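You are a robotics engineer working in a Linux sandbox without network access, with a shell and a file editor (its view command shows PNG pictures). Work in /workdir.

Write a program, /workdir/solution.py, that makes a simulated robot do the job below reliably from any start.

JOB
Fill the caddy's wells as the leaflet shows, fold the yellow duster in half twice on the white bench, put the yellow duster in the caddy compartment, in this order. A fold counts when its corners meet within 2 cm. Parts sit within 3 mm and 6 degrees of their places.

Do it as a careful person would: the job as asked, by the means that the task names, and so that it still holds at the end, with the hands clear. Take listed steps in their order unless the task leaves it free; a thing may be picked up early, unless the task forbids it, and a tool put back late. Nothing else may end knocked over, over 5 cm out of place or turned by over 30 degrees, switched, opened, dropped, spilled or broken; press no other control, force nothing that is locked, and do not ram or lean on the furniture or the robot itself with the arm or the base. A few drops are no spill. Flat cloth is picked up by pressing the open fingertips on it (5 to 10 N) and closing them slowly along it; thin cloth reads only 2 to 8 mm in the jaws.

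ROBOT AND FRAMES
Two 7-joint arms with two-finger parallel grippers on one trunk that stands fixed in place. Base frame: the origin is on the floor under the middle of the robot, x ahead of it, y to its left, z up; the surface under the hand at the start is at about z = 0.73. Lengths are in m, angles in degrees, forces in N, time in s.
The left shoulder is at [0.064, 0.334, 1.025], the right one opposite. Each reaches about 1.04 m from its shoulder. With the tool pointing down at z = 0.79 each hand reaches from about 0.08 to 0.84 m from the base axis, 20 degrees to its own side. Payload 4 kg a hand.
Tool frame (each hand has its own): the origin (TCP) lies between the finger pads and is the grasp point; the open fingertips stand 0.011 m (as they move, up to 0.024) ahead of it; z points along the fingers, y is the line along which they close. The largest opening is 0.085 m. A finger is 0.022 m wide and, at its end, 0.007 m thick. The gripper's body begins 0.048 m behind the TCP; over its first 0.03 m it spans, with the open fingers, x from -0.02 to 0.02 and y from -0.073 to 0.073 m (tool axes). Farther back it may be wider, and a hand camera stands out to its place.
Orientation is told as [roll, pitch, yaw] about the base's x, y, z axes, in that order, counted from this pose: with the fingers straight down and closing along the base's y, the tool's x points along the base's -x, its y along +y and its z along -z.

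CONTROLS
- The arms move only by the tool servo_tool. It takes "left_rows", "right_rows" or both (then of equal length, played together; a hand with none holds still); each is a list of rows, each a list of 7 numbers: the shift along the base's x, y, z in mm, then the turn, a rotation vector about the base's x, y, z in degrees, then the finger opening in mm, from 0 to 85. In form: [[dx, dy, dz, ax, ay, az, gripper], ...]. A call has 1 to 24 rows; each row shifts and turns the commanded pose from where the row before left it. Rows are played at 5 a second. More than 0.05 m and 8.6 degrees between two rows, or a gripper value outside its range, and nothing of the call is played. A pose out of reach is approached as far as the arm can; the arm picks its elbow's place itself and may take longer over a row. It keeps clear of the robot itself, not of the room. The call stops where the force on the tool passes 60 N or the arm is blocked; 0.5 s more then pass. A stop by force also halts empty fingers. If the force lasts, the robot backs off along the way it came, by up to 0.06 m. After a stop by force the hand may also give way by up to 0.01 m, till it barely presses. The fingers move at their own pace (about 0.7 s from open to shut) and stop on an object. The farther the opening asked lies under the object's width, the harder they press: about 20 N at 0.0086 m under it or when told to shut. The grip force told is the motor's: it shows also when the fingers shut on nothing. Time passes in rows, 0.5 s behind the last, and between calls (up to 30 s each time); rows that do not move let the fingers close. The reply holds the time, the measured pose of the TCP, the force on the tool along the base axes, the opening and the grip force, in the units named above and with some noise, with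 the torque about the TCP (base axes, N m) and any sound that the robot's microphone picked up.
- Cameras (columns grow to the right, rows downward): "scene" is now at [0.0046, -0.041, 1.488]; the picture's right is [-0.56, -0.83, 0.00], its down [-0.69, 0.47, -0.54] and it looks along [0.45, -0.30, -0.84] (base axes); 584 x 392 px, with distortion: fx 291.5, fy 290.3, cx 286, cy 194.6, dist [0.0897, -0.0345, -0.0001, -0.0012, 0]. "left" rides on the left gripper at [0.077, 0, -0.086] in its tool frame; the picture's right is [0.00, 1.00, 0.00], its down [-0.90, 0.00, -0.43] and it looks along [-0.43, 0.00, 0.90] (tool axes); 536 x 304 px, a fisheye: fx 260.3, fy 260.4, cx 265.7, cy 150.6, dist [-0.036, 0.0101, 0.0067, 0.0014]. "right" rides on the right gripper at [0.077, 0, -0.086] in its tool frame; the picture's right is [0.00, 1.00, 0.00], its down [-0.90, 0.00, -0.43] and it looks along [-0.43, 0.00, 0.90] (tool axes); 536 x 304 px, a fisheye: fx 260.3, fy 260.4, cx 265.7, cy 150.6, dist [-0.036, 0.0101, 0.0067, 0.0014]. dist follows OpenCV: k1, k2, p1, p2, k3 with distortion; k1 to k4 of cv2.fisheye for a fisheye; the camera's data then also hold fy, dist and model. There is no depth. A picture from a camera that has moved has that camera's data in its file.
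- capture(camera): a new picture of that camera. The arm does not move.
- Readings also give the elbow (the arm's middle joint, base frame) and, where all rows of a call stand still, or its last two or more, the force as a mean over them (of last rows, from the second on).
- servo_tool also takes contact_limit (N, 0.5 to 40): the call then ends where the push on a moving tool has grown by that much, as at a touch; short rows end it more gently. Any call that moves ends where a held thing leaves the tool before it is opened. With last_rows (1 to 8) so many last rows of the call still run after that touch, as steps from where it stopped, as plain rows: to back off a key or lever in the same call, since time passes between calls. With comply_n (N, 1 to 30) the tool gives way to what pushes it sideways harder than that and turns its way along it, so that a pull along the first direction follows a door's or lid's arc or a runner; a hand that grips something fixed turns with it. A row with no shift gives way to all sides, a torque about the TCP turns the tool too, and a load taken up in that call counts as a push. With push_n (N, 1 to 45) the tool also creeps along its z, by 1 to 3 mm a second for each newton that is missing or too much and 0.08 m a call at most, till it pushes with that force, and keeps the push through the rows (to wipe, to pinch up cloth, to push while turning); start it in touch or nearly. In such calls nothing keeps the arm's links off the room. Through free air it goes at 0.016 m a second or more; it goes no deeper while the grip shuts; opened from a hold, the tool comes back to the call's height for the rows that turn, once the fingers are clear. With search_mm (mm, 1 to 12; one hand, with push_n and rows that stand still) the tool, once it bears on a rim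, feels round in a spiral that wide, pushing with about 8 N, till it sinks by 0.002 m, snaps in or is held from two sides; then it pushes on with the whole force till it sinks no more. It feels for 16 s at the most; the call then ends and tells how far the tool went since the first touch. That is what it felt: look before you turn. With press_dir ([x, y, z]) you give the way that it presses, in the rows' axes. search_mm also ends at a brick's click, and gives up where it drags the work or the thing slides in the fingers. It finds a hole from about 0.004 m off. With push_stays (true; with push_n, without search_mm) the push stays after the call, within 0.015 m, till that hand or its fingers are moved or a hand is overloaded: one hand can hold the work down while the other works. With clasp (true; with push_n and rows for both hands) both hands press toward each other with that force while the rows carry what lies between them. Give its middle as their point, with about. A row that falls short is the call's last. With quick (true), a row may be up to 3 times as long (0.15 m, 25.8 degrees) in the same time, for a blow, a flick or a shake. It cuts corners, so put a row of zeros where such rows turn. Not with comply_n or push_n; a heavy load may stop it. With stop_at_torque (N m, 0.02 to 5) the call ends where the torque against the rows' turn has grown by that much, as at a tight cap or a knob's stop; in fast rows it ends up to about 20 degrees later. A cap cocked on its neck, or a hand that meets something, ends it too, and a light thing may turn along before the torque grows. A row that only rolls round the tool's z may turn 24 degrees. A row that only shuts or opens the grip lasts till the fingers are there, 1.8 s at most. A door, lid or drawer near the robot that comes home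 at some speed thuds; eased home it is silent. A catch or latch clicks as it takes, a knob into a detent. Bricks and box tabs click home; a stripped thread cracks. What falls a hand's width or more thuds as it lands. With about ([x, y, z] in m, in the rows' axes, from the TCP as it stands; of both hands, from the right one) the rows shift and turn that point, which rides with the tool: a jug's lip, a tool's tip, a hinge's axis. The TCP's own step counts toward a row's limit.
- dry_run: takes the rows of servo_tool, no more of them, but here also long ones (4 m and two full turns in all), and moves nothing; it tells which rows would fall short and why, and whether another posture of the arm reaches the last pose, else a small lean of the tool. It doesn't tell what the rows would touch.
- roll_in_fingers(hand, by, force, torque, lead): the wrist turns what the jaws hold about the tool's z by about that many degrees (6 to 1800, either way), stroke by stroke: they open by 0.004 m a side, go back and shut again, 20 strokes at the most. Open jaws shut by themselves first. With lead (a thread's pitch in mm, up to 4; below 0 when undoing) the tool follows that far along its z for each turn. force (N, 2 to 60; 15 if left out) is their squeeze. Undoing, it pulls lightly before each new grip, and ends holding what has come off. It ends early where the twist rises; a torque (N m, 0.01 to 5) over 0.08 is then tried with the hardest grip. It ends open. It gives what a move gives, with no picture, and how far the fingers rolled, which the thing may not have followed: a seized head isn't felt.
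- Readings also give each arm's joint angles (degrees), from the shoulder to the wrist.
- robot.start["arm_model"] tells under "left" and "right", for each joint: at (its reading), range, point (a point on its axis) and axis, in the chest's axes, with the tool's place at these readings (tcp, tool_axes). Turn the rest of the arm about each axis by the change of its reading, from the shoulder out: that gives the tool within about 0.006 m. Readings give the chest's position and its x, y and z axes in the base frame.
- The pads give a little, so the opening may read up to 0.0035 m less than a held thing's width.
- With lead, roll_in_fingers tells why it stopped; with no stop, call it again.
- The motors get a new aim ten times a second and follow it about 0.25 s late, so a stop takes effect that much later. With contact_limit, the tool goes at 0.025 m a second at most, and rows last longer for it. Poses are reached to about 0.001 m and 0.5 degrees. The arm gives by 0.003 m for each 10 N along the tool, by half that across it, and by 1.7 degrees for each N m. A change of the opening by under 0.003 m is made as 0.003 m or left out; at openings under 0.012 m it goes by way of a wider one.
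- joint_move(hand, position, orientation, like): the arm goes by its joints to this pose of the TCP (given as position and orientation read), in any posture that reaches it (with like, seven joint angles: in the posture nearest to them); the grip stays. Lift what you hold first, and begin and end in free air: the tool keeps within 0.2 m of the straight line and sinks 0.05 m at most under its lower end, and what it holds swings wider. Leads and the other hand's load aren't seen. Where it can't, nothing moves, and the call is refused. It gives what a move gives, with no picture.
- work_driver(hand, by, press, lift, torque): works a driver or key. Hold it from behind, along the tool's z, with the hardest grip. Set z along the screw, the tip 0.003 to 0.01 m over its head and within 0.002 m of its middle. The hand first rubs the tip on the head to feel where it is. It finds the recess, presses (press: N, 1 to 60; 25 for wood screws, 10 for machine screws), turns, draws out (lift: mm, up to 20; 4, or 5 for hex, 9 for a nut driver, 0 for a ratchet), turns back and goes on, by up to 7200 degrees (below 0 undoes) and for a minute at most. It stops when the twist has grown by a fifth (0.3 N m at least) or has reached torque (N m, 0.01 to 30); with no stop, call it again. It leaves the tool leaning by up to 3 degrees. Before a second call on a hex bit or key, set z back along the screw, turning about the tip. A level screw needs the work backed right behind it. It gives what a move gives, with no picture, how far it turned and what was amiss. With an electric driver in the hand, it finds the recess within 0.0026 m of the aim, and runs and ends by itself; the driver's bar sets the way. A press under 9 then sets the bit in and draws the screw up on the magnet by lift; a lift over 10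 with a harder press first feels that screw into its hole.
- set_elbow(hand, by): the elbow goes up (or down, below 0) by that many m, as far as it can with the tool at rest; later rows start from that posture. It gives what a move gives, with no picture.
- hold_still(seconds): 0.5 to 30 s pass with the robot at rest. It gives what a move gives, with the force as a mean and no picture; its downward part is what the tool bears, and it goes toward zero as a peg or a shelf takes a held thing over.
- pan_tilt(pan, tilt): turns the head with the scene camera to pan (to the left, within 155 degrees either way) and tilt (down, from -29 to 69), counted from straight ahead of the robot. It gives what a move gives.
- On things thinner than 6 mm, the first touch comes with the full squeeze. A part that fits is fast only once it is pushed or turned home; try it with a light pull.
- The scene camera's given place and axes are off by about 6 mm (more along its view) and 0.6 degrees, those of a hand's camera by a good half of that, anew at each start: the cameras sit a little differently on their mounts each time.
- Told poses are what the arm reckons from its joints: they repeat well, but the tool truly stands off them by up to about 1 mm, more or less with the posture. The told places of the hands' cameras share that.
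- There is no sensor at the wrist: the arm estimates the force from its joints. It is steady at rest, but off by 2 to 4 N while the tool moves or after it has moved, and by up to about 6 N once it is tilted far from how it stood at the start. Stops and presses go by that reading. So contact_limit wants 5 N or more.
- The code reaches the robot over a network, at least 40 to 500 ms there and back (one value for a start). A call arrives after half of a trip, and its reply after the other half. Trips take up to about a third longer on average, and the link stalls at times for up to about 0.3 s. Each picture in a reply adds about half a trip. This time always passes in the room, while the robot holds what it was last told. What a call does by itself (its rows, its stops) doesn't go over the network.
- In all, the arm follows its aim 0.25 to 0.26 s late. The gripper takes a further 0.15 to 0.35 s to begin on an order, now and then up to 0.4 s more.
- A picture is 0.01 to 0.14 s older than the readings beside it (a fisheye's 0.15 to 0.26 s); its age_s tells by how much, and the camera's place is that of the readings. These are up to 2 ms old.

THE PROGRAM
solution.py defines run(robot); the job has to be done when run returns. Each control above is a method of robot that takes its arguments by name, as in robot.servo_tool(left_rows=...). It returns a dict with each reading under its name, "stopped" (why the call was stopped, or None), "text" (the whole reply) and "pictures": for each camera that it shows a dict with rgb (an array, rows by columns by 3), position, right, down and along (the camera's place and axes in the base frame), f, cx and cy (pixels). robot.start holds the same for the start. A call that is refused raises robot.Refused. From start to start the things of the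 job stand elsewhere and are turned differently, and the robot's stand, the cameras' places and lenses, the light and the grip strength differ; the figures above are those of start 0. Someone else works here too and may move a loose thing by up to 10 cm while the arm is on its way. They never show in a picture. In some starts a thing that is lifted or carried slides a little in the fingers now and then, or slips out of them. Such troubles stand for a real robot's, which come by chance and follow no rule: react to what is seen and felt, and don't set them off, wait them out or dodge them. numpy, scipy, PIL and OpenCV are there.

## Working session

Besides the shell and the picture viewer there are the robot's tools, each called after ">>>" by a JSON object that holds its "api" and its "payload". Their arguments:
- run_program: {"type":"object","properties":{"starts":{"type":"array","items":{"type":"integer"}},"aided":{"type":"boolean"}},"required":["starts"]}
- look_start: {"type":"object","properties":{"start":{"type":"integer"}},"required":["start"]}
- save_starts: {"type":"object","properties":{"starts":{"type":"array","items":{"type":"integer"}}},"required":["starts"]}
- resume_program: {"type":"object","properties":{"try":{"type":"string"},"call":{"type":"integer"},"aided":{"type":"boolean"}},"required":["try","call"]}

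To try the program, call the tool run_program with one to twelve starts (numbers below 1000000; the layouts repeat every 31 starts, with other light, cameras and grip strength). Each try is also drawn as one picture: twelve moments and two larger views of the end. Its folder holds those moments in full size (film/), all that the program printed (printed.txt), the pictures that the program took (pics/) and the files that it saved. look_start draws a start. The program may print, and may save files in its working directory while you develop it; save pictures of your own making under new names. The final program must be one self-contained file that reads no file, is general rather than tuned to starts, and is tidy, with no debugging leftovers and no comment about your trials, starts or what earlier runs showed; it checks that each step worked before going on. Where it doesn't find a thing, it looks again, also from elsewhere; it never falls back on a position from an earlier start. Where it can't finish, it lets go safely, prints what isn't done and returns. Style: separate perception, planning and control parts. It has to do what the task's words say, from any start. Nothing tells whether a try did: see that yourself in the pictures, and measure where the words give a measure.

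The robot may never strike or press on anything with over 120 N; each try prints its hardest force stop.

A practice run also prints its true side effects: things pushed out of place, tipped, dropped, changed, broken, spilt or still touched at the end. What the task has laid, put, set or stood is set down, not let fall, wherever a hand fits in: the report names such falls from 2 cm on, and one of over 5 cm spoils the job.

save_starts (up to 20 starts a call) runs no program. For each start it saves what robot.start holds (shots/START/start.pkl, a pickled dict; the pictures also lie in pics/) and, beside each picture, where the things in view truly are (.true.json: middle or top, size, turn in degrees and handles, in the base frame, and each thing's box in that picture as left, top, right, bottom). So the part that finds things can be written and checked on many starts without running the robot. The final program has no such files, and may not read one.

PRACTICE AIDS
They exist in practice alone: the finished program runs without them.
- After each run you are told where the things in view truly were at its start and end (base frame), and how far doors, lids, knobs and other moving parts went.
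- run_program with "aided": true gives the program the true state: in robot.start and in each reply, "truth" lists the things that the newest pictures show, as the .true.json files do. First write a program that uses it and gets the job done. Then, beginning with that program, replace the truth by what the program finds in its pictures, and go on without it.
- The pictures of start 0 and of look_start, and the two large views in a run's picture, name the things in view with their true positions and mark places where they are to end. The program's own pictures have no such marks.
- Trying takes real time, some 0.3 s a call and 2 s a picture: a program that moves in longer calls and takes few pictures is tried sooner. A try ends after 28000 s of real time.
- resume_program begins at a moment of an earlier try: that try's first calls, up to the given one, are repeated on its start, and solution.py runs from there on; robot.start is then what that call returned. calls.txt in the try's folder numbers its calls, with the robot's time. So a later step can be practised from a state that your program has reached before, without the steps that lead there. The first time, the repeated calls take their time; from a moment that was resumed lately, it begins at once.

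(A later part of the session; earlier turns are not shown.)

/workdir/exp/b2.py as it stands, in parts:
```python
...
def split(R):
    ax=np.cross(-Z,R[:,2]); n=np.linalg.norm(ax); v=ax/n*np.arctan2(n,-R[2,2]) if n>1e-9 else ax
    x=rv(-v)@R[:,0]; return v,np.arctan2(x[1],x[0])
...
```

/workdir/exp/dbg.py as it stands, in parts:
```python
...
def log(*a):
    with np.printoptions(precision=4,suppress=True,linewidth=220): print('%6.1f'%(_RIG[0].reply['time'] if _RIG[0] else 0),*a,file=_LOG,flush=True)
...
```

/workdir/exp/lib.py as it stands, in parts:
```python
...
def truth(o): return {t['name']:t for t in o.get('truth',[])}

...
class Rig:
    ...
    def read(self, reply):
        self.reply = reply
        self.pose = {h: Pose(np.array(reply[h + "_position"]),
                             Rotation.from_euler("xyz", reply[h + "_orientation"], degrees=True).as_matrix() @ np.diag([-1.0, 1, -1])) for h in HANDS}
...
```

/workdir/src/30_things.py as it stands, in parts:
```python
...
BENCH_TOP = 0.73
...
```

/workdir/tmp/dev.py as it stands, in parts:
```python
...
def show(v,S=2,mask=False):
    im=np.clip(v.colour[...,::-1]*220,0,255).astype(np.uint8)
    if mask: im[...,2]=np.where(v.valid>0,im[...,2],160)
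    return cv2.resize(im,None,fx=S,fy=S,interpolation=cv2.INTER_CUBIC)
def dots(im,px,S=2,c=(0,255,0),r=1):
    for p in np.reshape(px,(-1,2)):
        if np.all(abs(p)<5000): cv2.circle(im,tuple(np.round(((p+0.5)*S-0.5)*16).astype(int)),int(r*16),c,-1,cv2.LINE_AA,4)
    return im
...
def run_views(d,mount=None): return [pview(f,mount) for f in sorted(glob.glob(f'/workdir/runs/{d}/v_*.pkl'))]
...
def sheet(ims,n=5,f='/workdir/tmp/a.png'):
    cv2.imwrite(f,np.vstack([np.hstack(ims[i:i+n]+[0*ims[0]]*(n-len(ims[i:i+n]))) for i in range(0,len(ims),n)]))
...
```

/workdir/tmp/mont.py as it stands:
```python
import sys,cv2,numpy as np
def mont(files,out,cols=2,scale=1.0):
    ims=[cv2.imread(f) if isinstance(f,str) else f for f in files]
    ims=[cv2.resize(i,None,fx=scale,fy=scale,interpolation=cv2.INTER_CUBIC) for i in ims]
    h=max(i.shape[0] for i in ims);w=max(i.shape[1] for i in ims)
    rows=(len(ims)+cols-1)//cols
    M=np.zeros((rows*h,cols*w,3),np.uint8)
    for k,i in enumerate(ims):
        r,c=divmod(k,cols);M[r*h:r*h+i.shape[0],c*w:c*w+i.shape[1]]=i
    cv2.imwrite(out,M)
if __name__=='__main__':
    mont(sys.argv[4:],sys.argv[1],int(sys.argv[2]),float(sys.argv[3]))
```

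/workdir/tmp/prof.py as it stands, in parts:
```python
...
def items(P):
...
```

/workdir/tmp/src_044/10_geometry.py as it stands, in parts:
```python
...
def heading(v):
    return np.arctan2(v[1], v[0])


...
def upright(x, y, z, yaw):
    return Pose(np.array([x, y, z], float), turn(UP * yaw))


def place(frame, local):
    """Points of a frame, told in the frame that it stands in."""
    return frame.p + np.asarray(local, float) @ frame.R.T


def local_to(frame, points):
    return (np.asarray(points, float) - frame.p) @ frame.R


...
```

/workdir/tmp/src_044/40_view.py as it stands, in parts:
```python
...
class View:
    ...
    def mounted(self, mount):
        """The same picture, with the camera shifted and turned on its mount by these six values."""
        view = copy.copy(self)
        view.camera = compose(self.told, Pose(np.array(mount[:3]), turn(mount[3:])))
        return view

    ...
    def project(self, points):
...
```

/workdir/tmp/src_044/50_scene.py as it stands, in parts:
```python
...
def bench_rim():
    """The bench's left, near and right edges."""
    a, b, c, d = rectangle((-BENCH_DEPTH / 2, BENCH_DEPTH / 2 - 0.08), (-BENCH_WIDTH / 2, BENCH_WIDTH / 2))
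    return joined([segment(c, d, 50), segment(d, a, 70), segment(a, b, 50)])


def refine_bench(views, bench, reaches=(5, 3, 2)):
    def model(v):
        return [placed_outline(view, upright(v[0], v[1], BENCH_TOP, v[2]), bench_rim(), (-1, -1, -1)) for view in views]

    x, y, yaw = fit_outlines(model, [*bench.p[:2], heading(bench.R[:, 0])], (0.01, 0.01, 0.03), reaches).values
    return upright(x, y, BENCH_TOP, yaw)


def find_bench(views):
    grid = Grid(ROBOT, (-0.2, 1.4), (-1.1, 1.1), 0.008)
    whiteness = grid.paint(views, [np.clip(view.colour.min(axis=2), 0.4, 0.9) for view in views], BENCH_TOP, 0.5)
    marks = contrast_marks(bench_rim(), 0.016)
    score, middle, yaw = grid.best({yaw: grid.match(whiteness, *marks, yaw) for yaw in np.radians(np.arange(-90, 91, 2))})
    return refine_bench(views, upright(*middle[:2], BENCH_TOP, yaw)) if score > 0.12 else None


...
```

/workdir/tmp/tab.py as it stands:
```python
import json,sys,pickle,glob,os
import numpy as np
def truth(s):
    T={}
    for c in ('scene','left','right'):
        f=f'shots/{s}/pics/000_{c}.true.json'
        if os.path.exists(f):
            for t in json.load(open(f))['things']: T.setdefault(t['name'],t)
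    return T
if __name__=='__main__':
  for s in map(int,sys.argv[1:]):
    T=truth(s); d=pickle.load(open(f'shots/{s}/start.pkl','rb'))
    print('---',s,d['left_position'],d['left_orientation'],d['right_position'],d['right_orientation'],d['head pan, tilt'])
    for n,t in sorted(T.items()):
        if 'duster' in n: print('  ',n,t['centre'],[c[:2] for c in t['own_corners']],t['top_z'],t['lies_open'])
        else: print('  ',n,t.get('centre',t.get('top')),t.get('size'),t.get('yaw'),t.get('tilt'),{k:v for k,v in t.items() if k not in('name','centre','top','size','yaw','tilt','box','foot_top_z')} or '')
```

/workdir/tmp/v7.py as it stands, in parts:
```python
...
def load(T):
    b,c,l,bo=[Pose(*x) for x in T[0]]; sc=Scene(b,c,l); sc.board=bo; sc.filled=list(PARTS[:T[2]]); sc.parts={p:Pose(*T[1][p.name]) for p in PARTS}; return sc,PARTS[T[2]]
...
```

```bash
cd /workdir; cat exp/dbg.py exp/cl.py exp/f1.py; cat src/50_scene.py; cat src/20_hand.py
```

```text
import os as _os, pickle as _pk, time as _time, traceback as _tb
START=int(_os.getcwd().split('start')[-1].split('_')[0]) if 'start' in _os.getcwd() else 0
_LOG=open('log.txt','w'); _RIG=[None]; TRUTH={}
def log(*a):
    with np.printoptions(precision=4,suppress=True,linewidth=220): print('%6.1f'%(_RIG[0].reply['time'] if _RIG[0] else 0),*a,file=_LOG,flush=True)
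class _Spy:
    def __init__(s,r): s._r=r; s.n=0; s.last=r.start; s._t(r.start)
    def _t(s,o): TRUTH.update({t['name']:t for t in o.get('truth',[])})
    def __getattr__(s,k):
        f=getattr(s._r,k)
        if k in('start','Refused'): return f
        def call(**a):
            s.n+=1; o=f(**a); s.last=o; s._t(o)
            if o.get('stopped'): log('STOP',s.n,k,o['stopped'][:110])
            if k=='dry_run' and any('would fall short' in x for x in o): log('DRY',s.n,o['text'][:260].replace('\n',' '))
            if 'sound' in o['text'].lower() or 'thud' in o['text'].lower(): log('SOUND',s.n,[l for l in o['text'].split('\n') if 'sound' in l.lower() or 'thud' in l.lower()])
            return o
        return call
_init=Rig.__init__
def _init2(s,r): _init(s,r); _RIG[0]=s
Rig.__init__=_init2
_view=Rig.view_of
def _view2(s,camera,picture):
    v=_view(s,camera,picture); v.tag='%03d_%s'%(s.robot.n,camera)
    import inspect
    _pk.dump(dict(pic={k:x for k,x in picture.items()},tool=None if v.tool is None else tuple(v.tool),opening=v.opening,mount=s.mount.get(camera),truth=s.robot.last.get('truth'),time=s.reply['time'],
                  by=[f.function for f in inspect.stack()[1:6]]),open('v_'+v.tag+'.pkl','wb'))
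    return v
Rig.view_of=_view2
_play=Rig.play
def _play2(s,tracks,**o):
    r=_play(s,tracks,**o)
    if r and 'fell short' in r: log('SHORT',s.robot.n,[(h,s.pose[h].p,tracks[h][-1][0].p,np.round(s.reply[h+'_joint angles'])) for h in tracks],s.reply['text'][:200].replace('\n',' '))
    return r
Rig.play=_play2
_run=globals().get('run')
def run(robot):
    try: (globals().get('run2') or _run)(_Spy(robot))
    except Exception: log('EXC',_tb.format_exc()[-700:].replace('\n',' | '))
    log('END cpu',round(_time.process_time()))
_sb=Setback.__init__
def _sb2(s,*a): _sb(s,*a); log('SETBACK',*a)
Setback.__init__=_sb2
Rig.force=lambda s,h:np.array(s.reply[h+'_ft_force'])
_B=[None]
def MM(p):
    b=_B[0].scene.bench; return ' '.join('(%d %d)'%tuple(np.round(x[:2]*1000)) for x in local_to(b,np.reshape(p,(-1,3))))
def rel(tag,pinches=None):
    B=_B[0]; d={t['name']:t for t in B.rig.robot.last.get('truth',[])}.get('yellow duster') if 'pictures' in B.rig.robot.last and B.rig.robot.last['pictures'] else None
    if not d:
        o=B.rig.robot.capture(camera='right'); B.rig.view_of('right',o['pictures']['right']); d={t['name']:t for t in o.get('truth',[])}.get('yellow duster')
    if not d: log('REL',tag,'not seen'); return
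    c0=np.array(d['own_corners']); c=local_to(B.scene.bench,c0)*1000; D=np.linalg.norm(c[:,None]-c[None],axis=2); x=''
    if pinches: x=[int(round(abs((c0[k]-pinches[h].anchor)@pinches[h].across)*1000)) for h in HANDS for k in sorted(sorted(range(4),key=lambda k:length(c0[k]-pinches[h].anchor))[:2],key=lambda k:-c[k,0])]
    if tag in('fold1','swung'): x='gap %d'%np.sort(D,axis=1)[:,1].max()
    log('REL',tag,' '.join('(%d %d %d)'%tuple(np.round(v)) for v in c),'max',round(D.max()),'top',round(d['top_z']*1000-730),x)
def truth_bench(robot):
    B=Bench(robot); _B[0]=B; B.find_scene(); S=B.scene; T=TRUTH
    t=T['white bench']; S.bench=upright(*t['top'][:2],BENCH_TOP,np.radians(t['yaw']+90))
    t=T.get('polishing project board'); S.board=upright(*t['centre'][:2],BOARD_TOP,np.radians(t['yaw']+90)) if t else Pose(place(S.bench,[-.095,.18,0]),S.bench.R)
    for p in PARTS:
        t=T.get(p.name); S.parts[p]=upright(*t['centre'][:2],t['centre'][2]-height_of(p)/2,0) if t else upright(*place(S.bench,[0.1,0.33,0]),0)
    return B
# full job with logs; variants by start
_fs=Bench.survey
def _survey(B):
    _B[0]=B; order=_fs(B); S=B.scene
    def err(p): t=TRUTH.get(p.name); return t and float(round(length(middle_of(p,S.parts[p])-t['centre'])*1000,1))
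    log('SURVEY',[p.name[0] for p in order],[err(p) for p in PARTS],B.rig.mount[B.hand]*1000); return order
Bench.survey=_survey
_co=Filler.carry_out
def _co2(F,t): log('MOVE',t.part.name,t.to_well,t.hand,round(t.cost,1),round(np.degrees(np.arcsin(t.pick.R[2,0]))),np.round(F.rig.reply[t.hand+'_joint angles'])); _co(F,t)
Filler.carry_out=_co2
def label_truth(part):
    T={t['name']:t for t in _B[0].rig.robot.last.get('truth',[])}; t,c=T.get(part.name),T.get('wooden caddy')
    return t and c and (int((t['yaw']-c['yaw']+180)%360-180),t['tilt'],c['centre'][:2],c['yaw'])
_tr=Bench.travel
def _tr2(B,hand,goal,opening=None,load=None):
    try: _tr(B,hand,goal,opening,load)
    finally: log('TRAVEL',B.rig.robot.n,hand,np.round(goal.p,3),round(lean_of(goal)),round(np.degrees(wrist_roll(hand,goal))),np.round(B.rig.reply[hand+'_joint angles']),'AWRY' if B.rig.is_awry(hand) else '')
Bench.travel=_tr2
# --------------------------------------------------------------------------------------
# Perception: bench, leaflet and caddy
# --------------------------------------------------------------------------------------

ROBOT = upright(0.0, 0.0, 0.0, 0.0)


def bench_rim():
    """The bench's left, near and right edges."""
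    a, b, c, d = rectangle((-BENCH_DEPTH / 2, BENCH_DEPTH / 2 - 0.08), (-BENCH_WIDTH / 2, BENCH_WIDTH / 2))
    return joined([segment(c, d, 50), segment(d, a, 70), segment(a, b, 50)])


def refine_bench(views, bench, reaches=(5, 3, 2)):
    def model(v):
        return [placed_outline(view, upright(v[0], v[1], BENCH_TOP, v[2]), bench_rim(), (-1, -1, -1)) for view in views]

    x, y, yaw = fit_outlines(model, [*bench.p[:2], heading(bench.R[:, 0])], (0.01, 0.01, 0.03), reaches).values
    return upright(x, y, BENCH_TOP, yaw)


def find_bench(views):
    grid = Grid(ROBOT, (-0.2, 1.4), (-1.1, 1.1), 0.008)
    whiteness = grid.paint(views, [np.clip(view.colour.min(axis=2), 0.4, 0.9) for view in views], BENCH_TOP, 0.5)
    marks = contrast_marks(bench_rim(), 0.016)
    score, middle, yaw = grid.best({yaw: grid.match(whiteness, *marks, yaw) for yaw in np.radians(np.arange(-90, 91, 2))})
    return refine_bench(views, upright(*middle[:2], BENCH_TOP, yaw)) if score > 0.12 else None


def caddy_outlines(view, caddy, empty):
    """The caddy's top edges, with the rims of the wells that are empty."""
    hollows = [circle(WELLS[k].centre, WELLS[k].radius, 40) for k in empty] + [polygon(rectangle(*COMPARTMENT), 15)]
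    return [placed_outline(view, caddy, joined(hollows), WOOD), placed_outline(view, caddy, polygon(rectangle(*CADDY_TOP_FACE), 20))]


def refine_caddy(views, caddy, empty, reaches=(6, 3, 2, 2)):
    def model(v):
        return [line for view in views for line in caddy_outlines(view, upright(v[0], v[1], CADDY_TOP, v[2]), empty)]

    fit = fit_outlines(model, [*caddy.p[:2], heading(caddy.R[:, 0])], (0.005, 0.005, 0.03), reaches)
    return upright(*fit.values[:2], CADDY_TOP, fit.values[2]), fit


def calibrate(views, caddy, empty):
    """The caddy's pose and the camera's place on its mount, from views with the hand turned different ways."""
    def model(v):
        return [line for view in views for line in caddy_outlines(view.mounted(v[4:]), upright(*v[:4]), empty)]

    fit = fit_outlines(model, [*caddy.p[:2], CADDY_TOP, heading(caddy.R[:, 0])] + [0.0] * 6,
                       [0.004, 0.004, 0.0004, 0.02] + [0.003] * 3 + [0.006] * 3, (24, 18, 13, 9, 6, 4, 3, 2, 2))
    return upright(*fit.values[:2], CADDY_TOP, fit.values[3]), fit


def find_caddy(views, bench, before=None):
    """The wooden square on the bench, turned so that its dark wells lie at its back, or much as it was before."""
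    grid = Grid(bench, (-0.45, 0.35), (-0.5, 0.5), 0.004)
    wood = grid.paint(views, [likeness(view.colour, WOOD) for view in views], CADDY_TOP)
    squares = [polygon(rectangle((-half, half), (-half, half)), 30)[0] for half in (0.03, 0.07, 0.113, 0.13, 0.15)]
    weights = np.repeat([0.25, 0.25, 0.5, -0.5, -0.25], 120) / 120
    score, middle, yaw = grid.best({yaw: grid.match(wood, np.concatenate(squares), weights, yaw)
                                    for yaw in np.radians(np.arange(0, 90, 3))})
    if score < 0.25:
        return None
    yaws = yaw + np.arange(4) * np.pi / 2
    if before is not None:
        return upright(*middle[:2], CADDY_TOP, max(yaws, key=lambda yaw: along(yaw) @ before.R[:, 0]))
    grid = Grid(upright(*middle, yaw), (-0.14, 0.14), (-0.14, 0.14), 0.002)
    darkness = -grid.paint(views, [np.clip(view.colour[..., 0], 0.45, 0.85) for view in views], CADDY_TOP, 0.7)
    marks = contrast_marks(joined(circle(well.centre, well.radius - 0.002, 24) for well in WELLS), 0.006)
    near = length(grid.local) < 0.015
    _, middle, yaw = grid.best({yaw: grid.match(darkness, *marks, yaw) * near for yaw in yaws})
    return upright(*middle[:2], CADDY_TOP, yaw)


def caddy_box(caddy):
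    return place(caddy, joined(polygon(rectangle(*CADDY_TOP_FACE, z), 8) for z in (0.0, BOARD_TOP - CADDY_TOP))[0])


def find_board(views, bench, caddy):
    """The bluish board that the caddy stands on."""
    views = [view.without([caddy_box(caddy)]) for view in views]
    grid = Grid(Pose(caddy.p, bench.R), (-0.36, 0.36), (-0.33, 0.33), 0.004)
    blueness = [np.clip((view.colour[..., 2] / (view.colour[..., 0] + 0.02) - 1.07) / 0.05, -1, 1) for view in views]
    layer = grid.paint(views, blueness, BOARD_TOP)
    marks = lattice(*(np.arange(low + 0.002, high, 0.004) for low, high in BOARD), 0.0).reshape(-1, 3)
    _, middle, yaw = grid.best({yaw: grid.match(layer, marks, np.ones(len(marks)), yaw) - 1e6 * (length(grid.local) > 0.16)
                                for yaw in heading(bench.R[:, 0]) + np.radians(np.arange(-16, 17, 2))})

    def model(v):
        return [placed_outline(view, upright(v[0], v[1], BOARD_TOP, v[2]), polygon(rectangle(*BOARD), 40), WHITE) for view in views]

    x, y, yaw = fit_outlines(model, [*middle[:2], yaw], (0.004, 0.004, 0.02), (6, 4, 3)).values
    return upright(x, y, BOARD_TOP, yaw)


def on_leaflet(left, up):
    """Points of the leaflet's face in its frame, whose origin is the middle of its foot."""
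    left, up = np.broadcast_arrays(left, up)
    return np.stack([up * np.sin(LEAFLET_LEAN), left, up * np.cos(LEAFLET_LEAN)], axis=-1)


def plan_rim():
    corners = rectangle((-0.5, 0.5), (-0.5, 0.5)) * PLAN_SIDE
    return polygon(on_leaflet(PLAN_CENTRE[0] + corners[:, 1], PLAN_CENTRE[1] + corners[:, 0]), 12)


def refine_leaflet(views, leaflet):
    def model(v):
        return [placed_outline(view, upright(v[0], v[1], BENCH_TOP, v[2]), plan_rim(), WHITE) for view in views]

    x, y, yaw = fit_outlines(model, [*leaflet.p[:2], heading(leaflet.R[:, 0])], (0.01, 0.01, 0.01), (8, 5, 3, 2)).values
    return upright(x, y, BENCH_TOP, yaw)


def find_leaflet(views, bench):
    """The leaflet, by the brown square on it that shows the filled caddy from above."""
    spots = place(bench, lattice(np.arange(-0.02, 0.2, 0.006), np.arange(-0.15, 0.2, 0.006), 0.0))
    ring = polygon(rectangle((-1, 1), (-1, 1)), 5)[0] * PLAN_SIDE / 2
    total = np.zeros(spots.shape[:2])
    for view in views:
        brown = likeness(view.colour, PLAN_BROWN, 0.15)
        for scale, weight in ((0.4, 0.5), (0.85, 0.5), (1.2, -1.0)):
            marks = on_leaflet(PLAN_CENTRE[0] + scale * ring[:, 1], PLAN_CENTRE[1] + scale * ring[:, 0]) @ bench.R.T
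            values, shown = view.sample(brown, spots[:, :, None] + marks)
            total += weight * (values * shown).mean(axis=2)
    if total.max() < 0.3:
        return None
    return refine_leaflet(views, Pose(spots[np.unravel_index(np.argmax(total), total.shape)], bench.R))


def read_plan(views, leaflet):
    """The parts in the order of the wells, from their tops in the leaflet's view from above; None if unclear."""
    spots = np.array([circle(well.centre, well.radius / 3, 8)[0] for well in WELLS]) * PLAN_SIDE / CADDY_SIDE
    points = place(leaflet, on_leaflet(PLAN_CENTRE[0] + spots[..., 1], PLAN_CENTRE[1] + spots[..., 0]))
    seen = [view.sample(view.colour, points) for view in sorted(views, key=lambda view: length(view.camera.p - points[2, 0]))]
    seen = [np.median(colours, axis=1) for colours, shown in seen if shown.all()][:3]
    if not seen:
        return None
    tops = tint([colour_of(part, height_of(part)) for part in PARTS])
    unlike = length((tint(np.mean(seen, axis=0))[:, None] - tops) * [0.3, 1.0, 1.0])
    misfit = np.array([[radius_of(part, 0.01) > well.radius for part in PARTS] for well in WELLS])
    wells, order = optimize.linear_sum_assignment(unlike + 10 * misfit)
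    return [PARTS[k] for k in order] if unlike[wells, order].max() < 0.6 else None
# --------------------------------------------------------------------------------------
# The robot's shape and reach
# --------------------------------------------------------------------------------------

HANDS = ("left", "right")
OTHER = {"left": "right", "right": "left"}
SIDE = {"left": 1, "right": -1}
SHOULDER = {"left": np.array([0.06, 0.33, 1.025]), "right": np.array([0.06, -0.33, 1.025])}
ROBOT_PLATE, ROBOT_PLATE_TOP = ((-0.1, 0.17), (-0.465, 0.465)), 0.74
UPPER_ARM, FOREARM, WRIST_BACK = 0.421, 0.314, 0.31
STRETCH = (0.28, 0.703)
CLEAR_OF_CHEST = 0.2
ROLL_LIMIT = np.radians(158)
WIDE_OPEN = 0.085
FINGER_HALF_WIDTH = 0.011


def fingertip(opening):
    """How far the fingertips stand ahead of the TCP."""
    return np.sqrt(0.0575 ** 2 - (opening / 2 - 0.0057) ** 2) - 0.033


def hand_links(opening):
    """The hand as four-sided prisms in the tool frame, each as two faces of four corners."""
    y, z = opening / 2, fingertip(opening)
    swing = np.arcsin((y - 0.0057) / 0.0575)
    ky, kz = 0.0306 + 0.0317 * np.sin(swing + 1.0), -0.0835 + 0.0317 * np.cos(swing + 1.0)
    finger = [
        (0.011, [(y, z), (y + 0.007, z), (y + 0.007, z - 0.04), (y, z - 0.04)]),
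        (0.008, [(y, z - 0.006), (y + 0.012, z - 0.006), (y + 0.017, z - 0.04), (y, z - 0.04)]),
        (0.014, [(y + 0.002, z - 0.038), (y + 0.029, z - 0.043), (y + 0.029, z - 0.058), (y + 0.002, z - 0.058)]),
        (0.014, [(y + 0.020, z - 0.055), (y + 0.031, z - 0.046), (ky + 0.008, kz + 0.003), (ky - 0.006, kz - 0.006)]),
        (0.020, [(y + 0.001, z - 0.039), (y + 0.014, z - 0.042), (0.024, -0.080), (0.005, -0.074)]),
    ]
    links = [[[(x, side * v, w) for v, w in section] for x in (-half, half)]
             for half, section in finger for side in (-1, 1)]
    blocks = [((-0.038, 0.038), 0.043, -0.066), ((0.03, 0.105), 0.027, -0.06)]
    links += [[rectangle(xs, (-half, half), w) for w in (front, -0.13)] for xs, half, front in blocks]
    return np.array(links)


@functools.lru_cache(maxsize=None)
def hand_skin(opening):
    """Points on the hand and the wrist, close enough together that no part fits between them."""
    points = [circle(UP * z, 0.048, 18)[0] for z in np.arange(-0.07, -0.37, -0.03)]
    for one, other in hand_links(opening):
        for k in range(4):
            for a, b in ((one[k], one[k - 1]), (other[k], other[k - 1]), (one[k], other[k]), (one[k], other[k - 1])):
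                points.append(np.linspace(a, b, int(length(b - a) / 0.011) + 2))
    return np.unique(np.concatenate(points).round(4), axis=0)


def tool_frame(side, tilt=0.0):
    """Fingers down with the camera toward `side`; a positive tilt (degrees) points them that way too."""
    x, tilt = unit(level(side)), np.radians(tilt)
    return np.column_stack([x * np.cos(tilt) + UP * np.sin(tilt), np.cross(x, UP),
                            x * np.sin(tilt) - UP * np.cos(tilt)])


def swing_and_twist(R):
    """The turn that leans the tool out of the vertical, and the heading of its camera."""
    axis = np.cross(-UP, R[:, 2])
    swing = unit(axis) * np.arctan2(length(axis), -R[2, 2])
    return swing, heading(turn(-swing) @ R[:, 0])


def lean_of(pose):
    """By how many degrees the fingers lean out of the vertical."""
    return np.degrees(length(swing_and_twist(pose.R)[0]))


def shoulder_to_wrist(hand, pose):
    return pose.p - WRIST_BACK * pose.R[:, 2] - SHOULDER[hand]


def wrist_roll(hand, pose):
    return wrap(swing_and_twist(pose.R)[1] - heading(shoulder_to_wrist(hand, pose)))


def wrist_bend(hand, pose):
    """The least that the wrist is bent, in degrees, wherever the elbow is. Where this passes 0, the wrist may flip over."""
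    arm = shoulder_to_wrist(hand, pose)
    forearm = (arm @ arm + FOREARM ** 2 - UPPER_ARM ** 2) / (2 * length(arm) * FOREARM)
    return np.degrees(np.arccos(pose.R[:, 2] @ unit(arm)) - np.arccos(np.clip(forearm, -1, 1)))


def in_reach(hand, pose):
    return STRETCH[0] <= length(shoulder_to_wrist(hand, pose)) <= STRETCH[1]


def can_take(hand, pose):
    return in_reach(hand, pose) and abs(wrist_roll(hand, pose)) < ROLL_LIMIT


def leaned_into_reach(hand, point, R, local=(0.0, 0.0, 0.0)):
    """The pose that puts a point of the tool on `point`, leaning from R no more than the reach asks."""
    pose = Pose(point - R @ local, R)
    arm = shoulder_to_wrist(hand, pose)
    axis = unit(np.cross(R[:, 2], arm)) * (1 if length(arm) > STRETCH[1] else -1)
    for lean in np.radians(np.arange(0.5, 60, 0.5)):
        if in_reach(hand, pose):
            break
        leaned = turn(axis * lean) @ R
        pose = Pose(point - leaned @ local, leaned)
    return pose
```

```bash
cd /workdir; cat tmp/dev.py; cat src/40_view.py
```

```text
import sys,glob,json,pickle,os
sys.path.insert(0,'/workdir/tmp')
from mont import mont
import tab
for _f in sorted(glob.glob('/workdir/src/*.py')): exec(compile(open(_f).read(),_f,'exec'))
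np.set_printoptions(precision=4,suppress=True,linewidth=200)
CAM_IN_TOOL=Pose(np.array([0.077,0,-0.086]),np.array([[0,1,0],[-0.9028,0,-0.43],[-0.43,0,0.9028]]).T)
def loadv(png,opening=0.085,mount=(0,)*6):
    p=json.load(open(png[:-4]+'.json')); p['rgb']=cv2.imread(png)[...,::-1].copy()
    v=View(p)
    if 'scene' in png: return v
    return View(p,compose(v.told,inverse(CAM_IN_TOOL)),opening,mount)
def show(v,S=2,mask=False):
    im=np.clip(v.colour[...,::-1]*220,0,255).astype(np.uint8)
    if mask: im[...,2]=np.where(v.valid>0,im[...,2],160)
    return cv2.resize(im,None,fx=S,fy=S,interpolation=cv2.INTER_CUBIC)
def dots(im,px,S=2,c=(0,255,0),r=1):
    for p in np.reshape(px,(-1,2)):
        if np.all(abs(p)<5000): cv2.circle(im,tuple(np.round(((p+0.5)*S-0.5)*16).astype(int)),int(r*16),c,-1,cv2.LINE_AA,4)
    return im
def start_views(s):
    d=pickle.load(open(f'/workdir/shots/{s}/start.pkl','rb')); V={'scene':View(d['pictures']['scene'])}
    for h in HANDS:
        V[h]=View(d['pictures'][h],Pose(np.array(d[h+'_position']),Rotation.from_euler('xyz',d[h+'_orientation'],degrees=True).as_matrix()@np.diag([-1.,1,-1])),0.085)
    return V
def tframe(t,z=None):
    p=t.get('centre',t.get('top')); return upright(p[0],p[1],p[2] if z is None else z,np.radians(t['yaw']+90))
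def pview(f,mount=None):
    d=pickle.load(open(f,'rb')); m=mount if mount is not None else d['mount']
    v=View(d['pic']) if d['tool'] is None else View(d['pic'],Pose(*d['tool']),d['opening'],m)
    v.tag=os.path.basename(f)[2:-4]; v.truth={t['name']:t for t in d['truth'] or []}; v.by=d['by']; v.time=d['time']; return v
def run_views(d,mount=None): return [pview(f,mount) for f in sorted(glob.glob(f'/workdir/runs/{d}/v_*.pkl'))]
def starts_of(n): return sorted(int(x.split('start')[1]) for x in glob.glob(f'/workdir/runs/{n}_start*'))
def crop(v,p,r=45,S=4,pts=None,tag=None):
    c=v.project(np.array(p)[None])[0]; im=show(v,S)
    for k,q in enumerate(pts or []):
        if len(q): dots(im,v.project(q),S,[(0,255,0),(0,0,255),(255,0,0),(0,255,255)][k%4],0.8)
    x,y=((c+0.5)*S).astype(int); B=r*S+2000; im=cv2.copyMakeBorder(im,B,B,B,B,0); im=im[y+B-r*S:y+B+r*S,x+B-r*S:x+B+r*S].copy(); cv2.putText(im,tag or v.tag,(5,15),0,0.5,(0,0,255),1); return im
def sheet(ims,n=5,f='/workdir/tmp/a.png'):
    cv2.imwrite(f,np.vstack([np.hstack(ims[i:i+n]+[0*ims[0]]*(n-len(ims[i:i+n]))) for i in range(0,len(ims),n)]))
log=lambda *a:0
Rig.force=lambda s,h:np.zeros(3)
import traceback as _tb
# --------------------------------------------------------------------------------------
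# Perception: pictures and edges
# --------------------------------------------------------------------------------------

GAMMA = 2.2


class View:
    """A white-balanced picture with its camera. Pixels that show the hand are not valid."""

    def __init__(self, picture, tool=None, opening=0.0, mount=(0.0,) * 6):
        u, _, v = np.linalg.svd(np.array([picture["right"], picture["down"], picture["along"]], float).T)
        self.told = Pose(np.array(picture["position"], float), u @ v)
        self.focal = np.array([picture["f"], picture.get("fy", picture["f"])])
        self.centre = np.array([picture["cx"], picture["cy"]])
        self.distortion = np.array(picture.get("dist", (0.0,) * 5), float)
        self.fisheye = picture.get("model") == "fisheye"
        self.tool, self.opening = tool, opening
        self.camera = self.mounted(mount).camera
        rgb = np.asarray(picture["rgb"], np.float32)
        self.valid = self._valid_pixels(rgb)
        colour = rgb / self._white(rgb)
        self.colour = np.where(rgb > 250, colour.max(axis=2, keepdims=True), colour)
        slopes = length(cv2.Sobel(self.colour, -1, 1, 0) / 8)
        self.grain = np.median(slopes[(self.valid > 0) & (rgb.max(axis=2) < 250) & (self.colour.max(axis=2) > 0.45)])

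    def _valid_pixels(self, rgb):
        valid = (cv2.blur(rgb.max(axis=2), (3, 3)) > 6).astype(np.uint8)
        if self.tool is not None:
            for link in hand_links(self.opening)[:-2]:
                faces = [polygon(face, 12)[0] for face in link] + [link.reshape(-1, 3)]
                cv2.fillConvexPoly(valid, self._hull(place(self.tool, np.concatenate(faces))), 0)
        return cv2.erode(valid, np.ones((7, 7), np.uint8), borderValue=0).astype(np.float32)

    def _hull(self, points):
        return cv2.convexHull(np.round(np.clip(self.project(points), -2000, 2000)).astype(np.int32))

    def _white(self, rgb):
        """The colour of the brightest surfaces, with its tint taken from where they aren't overexposed."""
        def brightest(pixels):
            darkest = pixels.min(axis=1)
            low, high = np.percentile(darkest, [96, 99.5])
            return np.median(pixels[(darkest >= low) & (darkest <= high)], axis=0)

        pixels = cv2.blur(rgb, (5, 5))[self.valid > 0][::5]
        white = brightest(pixels[pixels.max(axis=1) < 240])
        return white * np.max(brightest(pixels) / white)

    def mounted(self, mount):
        """The same picture, with the camera shifted and turned on its mount by these six values."""
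        view = copy.copy(self)
        view.camera = compose(self.told, Pose(np.array(mount[:3]), turn(mount[3:])))
        return view

    def without(self, bodies):
        """The same picture, not valid where these clouds of points show."""
        covered = np.zeros(self.valid.shape, np.uint8)
        for points in bodies:
            cv2.fillConvexPoly(covered, self._hull(points), 1)
        return self.masked(covered)

    def masked(self, covered):
        """The same picture, not valid at and next to these pixels."""
        view = copy.copy(self)
        view.valid = self.valid * (cv2.dilate(covered, np.ones((5, 5), np.uint8)) == 0)
        return view

    def project(self, points):
        x, y, z = np.moveaxis(local_to(self.camera, points), -1, 0)
        if self.fisheye:
            radius = np.hypot(x, y) + 1e-12
            angle = np.arctan2(radius, z)
            gain = angle * np.polyval([*self.distortion[3::-1], 1.0], angle ** 2) / radius
            return np.stack([x * gain, y * gain], axis=-1) * self.focal + self.centre
        depth = np.maximum(z, 0.4 * np.hypot(x, y) + 1e-6)
        x, y = x / depth, y / depth
        k1, k2, p1, p2, k3 = self.distortion
        square = x * x + y * y
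        gain = np.polyval([k3, k2, k1, 1.0], np.minimum(square, 1.8))
        bent = [x * gain + 2 * p1 * x * y + p2 * (square + 2 * x * x),
                y * gain + 2 * p2 * x * y + p1 * (square + 2 * y * y)]
        return np.stack(bent, axis=-1) * self.focal + self.centre

    def at(self, image, pixels):
        """An image of this view, read between its pixels."""
        rows = pixels.astype(np.float32).reshape(len(pixels), -1, 2)
        values = cv2.remap(image, rows, None, cv2.INTER_LINEAR)
        return values.reshape(pixels.shape[:-1] + image.shape[2:])

    def sample(self, image, points):
        """An image of this view at points of the room, and whether the view shows them."""
        pixels = self.project(points)
        return self.at(image, pixels), self.at(self.valid, pixels) > 0.99


Outline = namedtuple("Outline", "view points tangents change")
Fit = namedtuple("Fit", "values hits shown")


def placed_outline(view, frame, curve, change=None):
    """A curve of a thing, with the inside on its left as seen; `change` is the colour step outward."""
    return Outline(view, place(frame, curve[0]), curve[1] @ frame.R.T, change)


def find_edges(outline, reach):
    """For each point of an outline: the edge nearby, the way across it and how clear it is."""
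    view = outline.view
    pixels = view.project(outline.points)
    forward = unit(view.project(outline.points + 1e-4 * outline.tangents) - pixels)
    outward = np.column_stack([-forward[:, 1], forward[:, 0]])
    offsets = np.arange(-reach - 1.5, reach + 1.51, 0.5)
    spots = (pixels[:, None, None] + offsets[:, None, None] * outward[:, None, None]
             + np.array([-1.0, 0.0, 1.0])[:, None] * forward[:, None, None])
    light = (view.at(view.colour, spots) ** GAMMA).mean(axis=2)
    profile = light / (GAMMA * (light.mean(axis=1, keepdims=True) + 0.01) ** (1 - 1 / GAMMA))
    slope = ndimage.gaussian_filter1d(profile, 1.2, axis=1, order=1, mode="nearest") * 2
    slope = length(slope) if outline.change is None else slope @ unit(outline.change)
    slope = slope[:, 2:-2] * (view.at(view.valid, spots[:, 2:-2, 1]) > 0.99)
    offsets = offsets[2:-2]
    before, here, after = slope[:, :-2], slope[:, 1:-1], slope[:, 2:]
    peaks = (here > before) & (here >= after) & (before != 0) & (after != 0)
    best = np.argmax(peaks * here * np.exp(-0.5 * (offsets[1:-1] / reach) ** 2), axis=1)
    before, here, after, peak = (a[np.arange(len(best)), best] for a in (before, here, after, peaks))
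    offset = offsets[1:-1][best] + 0.25 * (after - before) / np.maximum(2 * here - before - after, 1e-6) * peak
    clarity = np.clip((here * peak - 0.004 - 1.6 * view.grain) / 0.04, 0, 1)
    return pixels + offset[:, None] * outward, outward, clarity, view.at(view.valid, pixels) > 0.99


def fit_outlines(model, guess, spread, reaches=(6, 3, 2, 2)):
    """The values, about `spread` from the guess, for which the model's outlines lie on edges.

    With them, for each outline, how many of its points found an edge and how many were in view.
    """
    guess, spread = np.array(guess, float), np.array(spread, float)
    values = guess.copy()
    for reach in reaches:
        outlines = model(values)
        edges, outward, clarity, shown = joined(find_edges(line, reach) for line in outlines if len(line.points))

        def misses(trial):
            pixels = np.concatenate([line.view.project(line.points) for line in model(trial)])
            return np.sum((pixels - edges) * outward, axis=1)

        miss = misses(values)
        slopes = np.column_stack([(misses(values + step) - miss) * 100 for step in np.diag(spread / 100)])
        step = np.zeros(len(values))
        for _ in range(6):
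            weighted = slopes.T * clarity / (1 + ((miss + slopes @ step) / (0.25 * reach)) ** 2) ** 2
            step = -np.linalg.solve(weighted @ slopes + np.eye(len(step)), weighted @ miss + (values - guess) / spread)
        values += step * spread
        miss += slopes @ step
    owner = np.repeat(np.arange(len(outlines)), [len(line.points) for line in outlines])
    hits = (abs(miss) < 0.8) & (clarity > 0.1)
    return Fit(values, np.bincount(owner, hits, len(outlines)), np.bincount(owner, shown, len(outlines)))


def share_found(fit, which=slice(None)):
    """The share of these outlines of a fit that lies on edges."""
    return fit.hits[which].sum() / max(fit.shown[which].sum(), 12)


def tint(colour):
    """Brightness and two axes of hue, on a scale of ratios."""
    return np.log(np.asarray(colour, np.float32) + 0.06) @ np.float32(
        [[1 / 3, 0.707, 0.408], [1 / 3, -0.707, 0.408], [1 / 3, 0.0, -0.816]])


def likeness(colours, reference, shade=0.35):
    """From 0 to 1: how well colours match a reference, allowing for shading and for the camera."""
    wanted = tint(reference)
    strength, hue = length(wanted[1:]), unit(wanted[1:] + 1e-6)
    off = tint(colours) - wanted
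    return np.exp(-0.5 * ((off[..., 0] / shade) ** 2
                          + (off[..., 1:] @ hue / (0.05 + 0.22 * strength)) ** 2
                          + (off[..., 1:] @ [-hue[1], hue[0]] / (0.05 + 0.06 * strength)) ** 2)).astype(np.float32)


class Grid:
    """A level grid of square cells over part of a frame."""

    def __init__(self, frame, x_range, y_range, cell):
        self.frame, self.cell = Pose(level(frame.p), frame.R), cell
        self.corner = np.array([x_range[0], y_range[0]])
        self.local = lattice(np.arange(*x_range, cell), np.arange(*y_range, cell), 0.0)
        self.points = place(self.frame, self.local)
        self.shape = self.points.shape[:2]

    def cells(self, points):
        index = np.round((local_to(self.frame, points)[..., :2] - self.corner) / self.cell).astype(int)
        return tuple(np.moveaxis(np.clip(index, 0, np.array(self.shape) - 1), -1, 0))

    def paint(self, views, images, height, unseen=0.0):
        """The mean of the views' images at this height, or map of heights."""
        total, count = np.zeros(self.shape, np.float32), np.zeros(self.shape, np.float32)
        for view, image in zip(views, images):
            values, shown = view.sample(image, self.points + np.multiply.outer(height, UP))
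            total += values * shown
            count += shown
        return np.where(count > 0, total / np.maximum(count, 1), unseen).astype(np.float32)

    def match(self, layer, marks, weights, yaw=0.0):
        """For a pattern of weighted marks set on each cell in turn, its sum over the layer."""
        offsets = np.round((marks @ turn(UP * yaw).T @ self.frame.R)[:, :2] / self.cell).astype(int)
        half = abs(offsets).max()
        kernel = np.zeros((2 * half + 1,) * 2, np.float32)
        np.add.at(kernel, tuple((offsets + half).T), weights)
        return cv2.filter2D(layer, -1, kernel, borderType=cv2.BORDER_REPLICATE)

    def best(self, scores):
        """Of score maps keyed by yaw, the highest score with its place and yaw."""
        yaw = max(scores, key=lambda key: scores[key].max())
        cell = np.unravel_index(np.argmax(scores[yaw]), self.shape)
        return float(scores[yaw][cell]), self.points[cell], yaw


def contrast_marks(curve, gap):
    """Marks that score the step down from just inside a level curve to just outside it."""
    points, tangents = curve
    outward = np.cross(tangents, UP) * gap
    return np.concatenate([points - outward, points + outward]), np.repeat([1.0, -1.0], len(points)) / len(points)
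```

```bash
cd /workdir; cat > tmp/b1.py <<'E'
import sys,glob,pickle,re,numpy as np
for d in sorted(sum([glob.glob('runs/%s_*'%r) for r in sys.argv[1:]],[])):
    L=open(d+'/log.txt').read().split('\n')
    rel={round(float(l.split()[0]),1):l for l in L if ' REL low' in l}
    B=None
    for f in sorted(glob.glob(d+'/v_*.pkl')):
        v=pickle.load(open(f,'rb')); T={t['name']:t for t in v['truth'] or []}
        if 'white bench' in T: B=T['white bench']
        for t,l in rel.items():
            if abs(v['time']-t)<0.6 and 'yellow duster' in T and 'rel' in v['by']:
                c=np.array(T['yellow duster']['own_corners'])[:,:2]-B['top'][:2]; a=np.radians(B['yaw']+90)
                if np.cos(a)<0: a+=np.pi
                loc=c@np.array([[np.cos(a),-np.sin(a)],[np.sin(a),np.cos(a)]])*1000
                est=np.array([[float(x) for x in m.split()] for m in re.findall(r'\(([-\d ]+)\)',l)])[:,:2]
                print(d,t,(est-loc).mean(0).round(1),B.get('size'))
E
python3 tmp/b1.py 050 053
```

```text
runs/050_start612 628.4 [7.5 1.4] [0.71, 0.58]
runs/050_start612 709.4 [7.4 1.5] [0.71, 0.58]
runs/050_start625 778.9 [-1.6 -0.5] [0.71, 0.58]
runs/050_start625 860.6 [-1.6 -0.4] [0.71, 0.58]
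runs/050_start627 544.7 [0.3 1.2] [0.71, 0.58]
runs/050_start627 616.2 [-0.1  1.1] [0.71, 0.58]
runs/050_start628 599.1 [-3.6  0.9] [0.71, 0.58]
runs/050_start628 675.7 [-3.1  1.2] [0.71, 0.58]
runs/050_start630 569.3 [-0.6  0.6] [0.71, 0.58]
runs/050_start630 638.3 [-0.9  0.6] [0.71, 0.58]
runs/050_start643 620.6 [-1.1 -0.5] [0.71, 0.58]
runs/050_start643 701.8 [-0.9 -0.5] [0.71, 0.58]
runs/050_start644 652.5 [-0.6  1. ] [0.71, 0.58]
runs/050_start644 734.4 [-0.8  0.7] [0.71, 0.58]
runs/050_start646 774.4 [-2.1  0.2] [0.71, 0.58]
runs/050_start646 843.3 [-2.   0.4] [0.71, 0.58]
runs/050_start647 639.1 [-3.   1.5] [0.71, 0.58]
runs/050_start647 719.9 [-3.  2.] [0.71, 0.58]
runs/050_start652 613.0 [-3.   2.5] [0.71, 0.58]
runs/050_start652 695.5 [-2.  3.] [0.71, 0.58]
runs/053_start612 630.0 [7.8 1.2] [0.71, 0.58]
runs/053_start612 712.8 [8.  1.6] [0.71, 0.58]
runs/053_start626 782.9 [-0.7  0.1] [0.71, 0.58]
runs/053_start626 853.3 [-0.8 -0.5] [0.71, 0.58]
runs/053_start656 679.9 [ 2.6 -1.1] [0.71, 0.58]
runs/053_start656 753.2 [ 0.8 -2.6] [0.71, 0.58]
runs/053_start660 613.3 [-1.  2.] [0.71, 0.58]
runs/053_start660 686.3 [-1.  2.] [0.71, 0.58]
runs/053_start662 517.5 [-2.3  1.3] [0.71, 0.58]
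runs/053_start662 584.0 [-1.9  2. ] [0.71, 0.58]
runs/053_start663 751.5 [ -1. -19.] [0.71, 0.58]
runs/053_start663 841.9 [ -1. -19.] [0.71, 0.58]
runs/053_start664 645.5 [-3.9  0.8] [0.71, 0.58]
runs/053_start664 715.9 [-2.7  1.4] [0.71, 0.58]
runs/053_start666 750.9 [-2.   1.5] [0.71, 0.58]
runs/053_start666 828.7 [-2.  2.] [0.71, 0.58]
runs/053_start667 812.8 [-13.5   0.6] [0.71, 0.58]
runs/053_start669 525.7 [  1.4 -13.2] [0.71, 0.58]
runs/053_start669 599.7 [  1.  -14.2] [0.71, 0.58]
runs/053_start670 558.0 [-12.    0.4] [0.71, 0.58]
runs/053_start670 624.8 [-11.8   0.7] [0.71, 0.58]
runs/053_start671 766.0 [-1.4 -0.2] [0.71, 0.58]
runs/053_start671 835.7 [-1.   0.3] [0.71, 0.58]
```

```bash
cd /workdir; cat > tmp/b2.py <<'E'
from dev import *
d=sys.argv[1]; V=run_views(d)
B=[v.truth['white bench'] for v in V if 'white bench' in v.truth][0]
print(B)
tb=upright(*B['top'][:2],BENCH_TOP,np.radians(B['yaw']+90))
S=[v for v in V if 'survey' in v.by or 'calibrate' in v.by]
S=[v for v in S if v.time<=max(x.time for x in S if 'search' not in x.by and 'survey' in x.by)]
m=S[-1].camera; mount=pickle.load(open(f'runs/{d}/v_{S[-1].tag}.pkl','rb'))['mount']
S=[v.mounted(mount) for v in S]
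b0=find_bench(V[:3]); b1=refine_bench(S,b0)
for b in(b0,b1): print(local_to(tb,place(b,[[-0.3,-0.1,0],[0,0,0]]))*1000, np.degrees(heading(b.R[:,0])-heading(tb.R[:,0])))
ims=[]
for v in V[:3]+S:
    im=show(v,1); dots(im,v.project(place(tb,bench_rim()[0])),1,(0,255,0),0.7); dots(im,v.project(place(b1,bench_rim()[0])),1,(0,0,255),0.7); cv2.putText(im,v.tag,(5,15),0,0.5,(0,0,255),1); ims.append(cv2.resize(im,(536,304)))
sheet(ims,3)
E
PYTHONPATH=tmp:$PYTHONPATH python3 tmp/b2.py 053_start667
```

```text
{'name': 'white bench', 'top': [0.724, 0.049, 0.73], 'size': [0.71, 0.58], 'yaw': -45.0}
[[-290.9995 -100.7646    0.    ]
 [   9.3713   -1.8839    0.    ]] -0.2136357334654787
[[-286.878  -100.5206    0.    ]
 [  13.1814   -0.699     0.    ]] -0.034060983610563464
```

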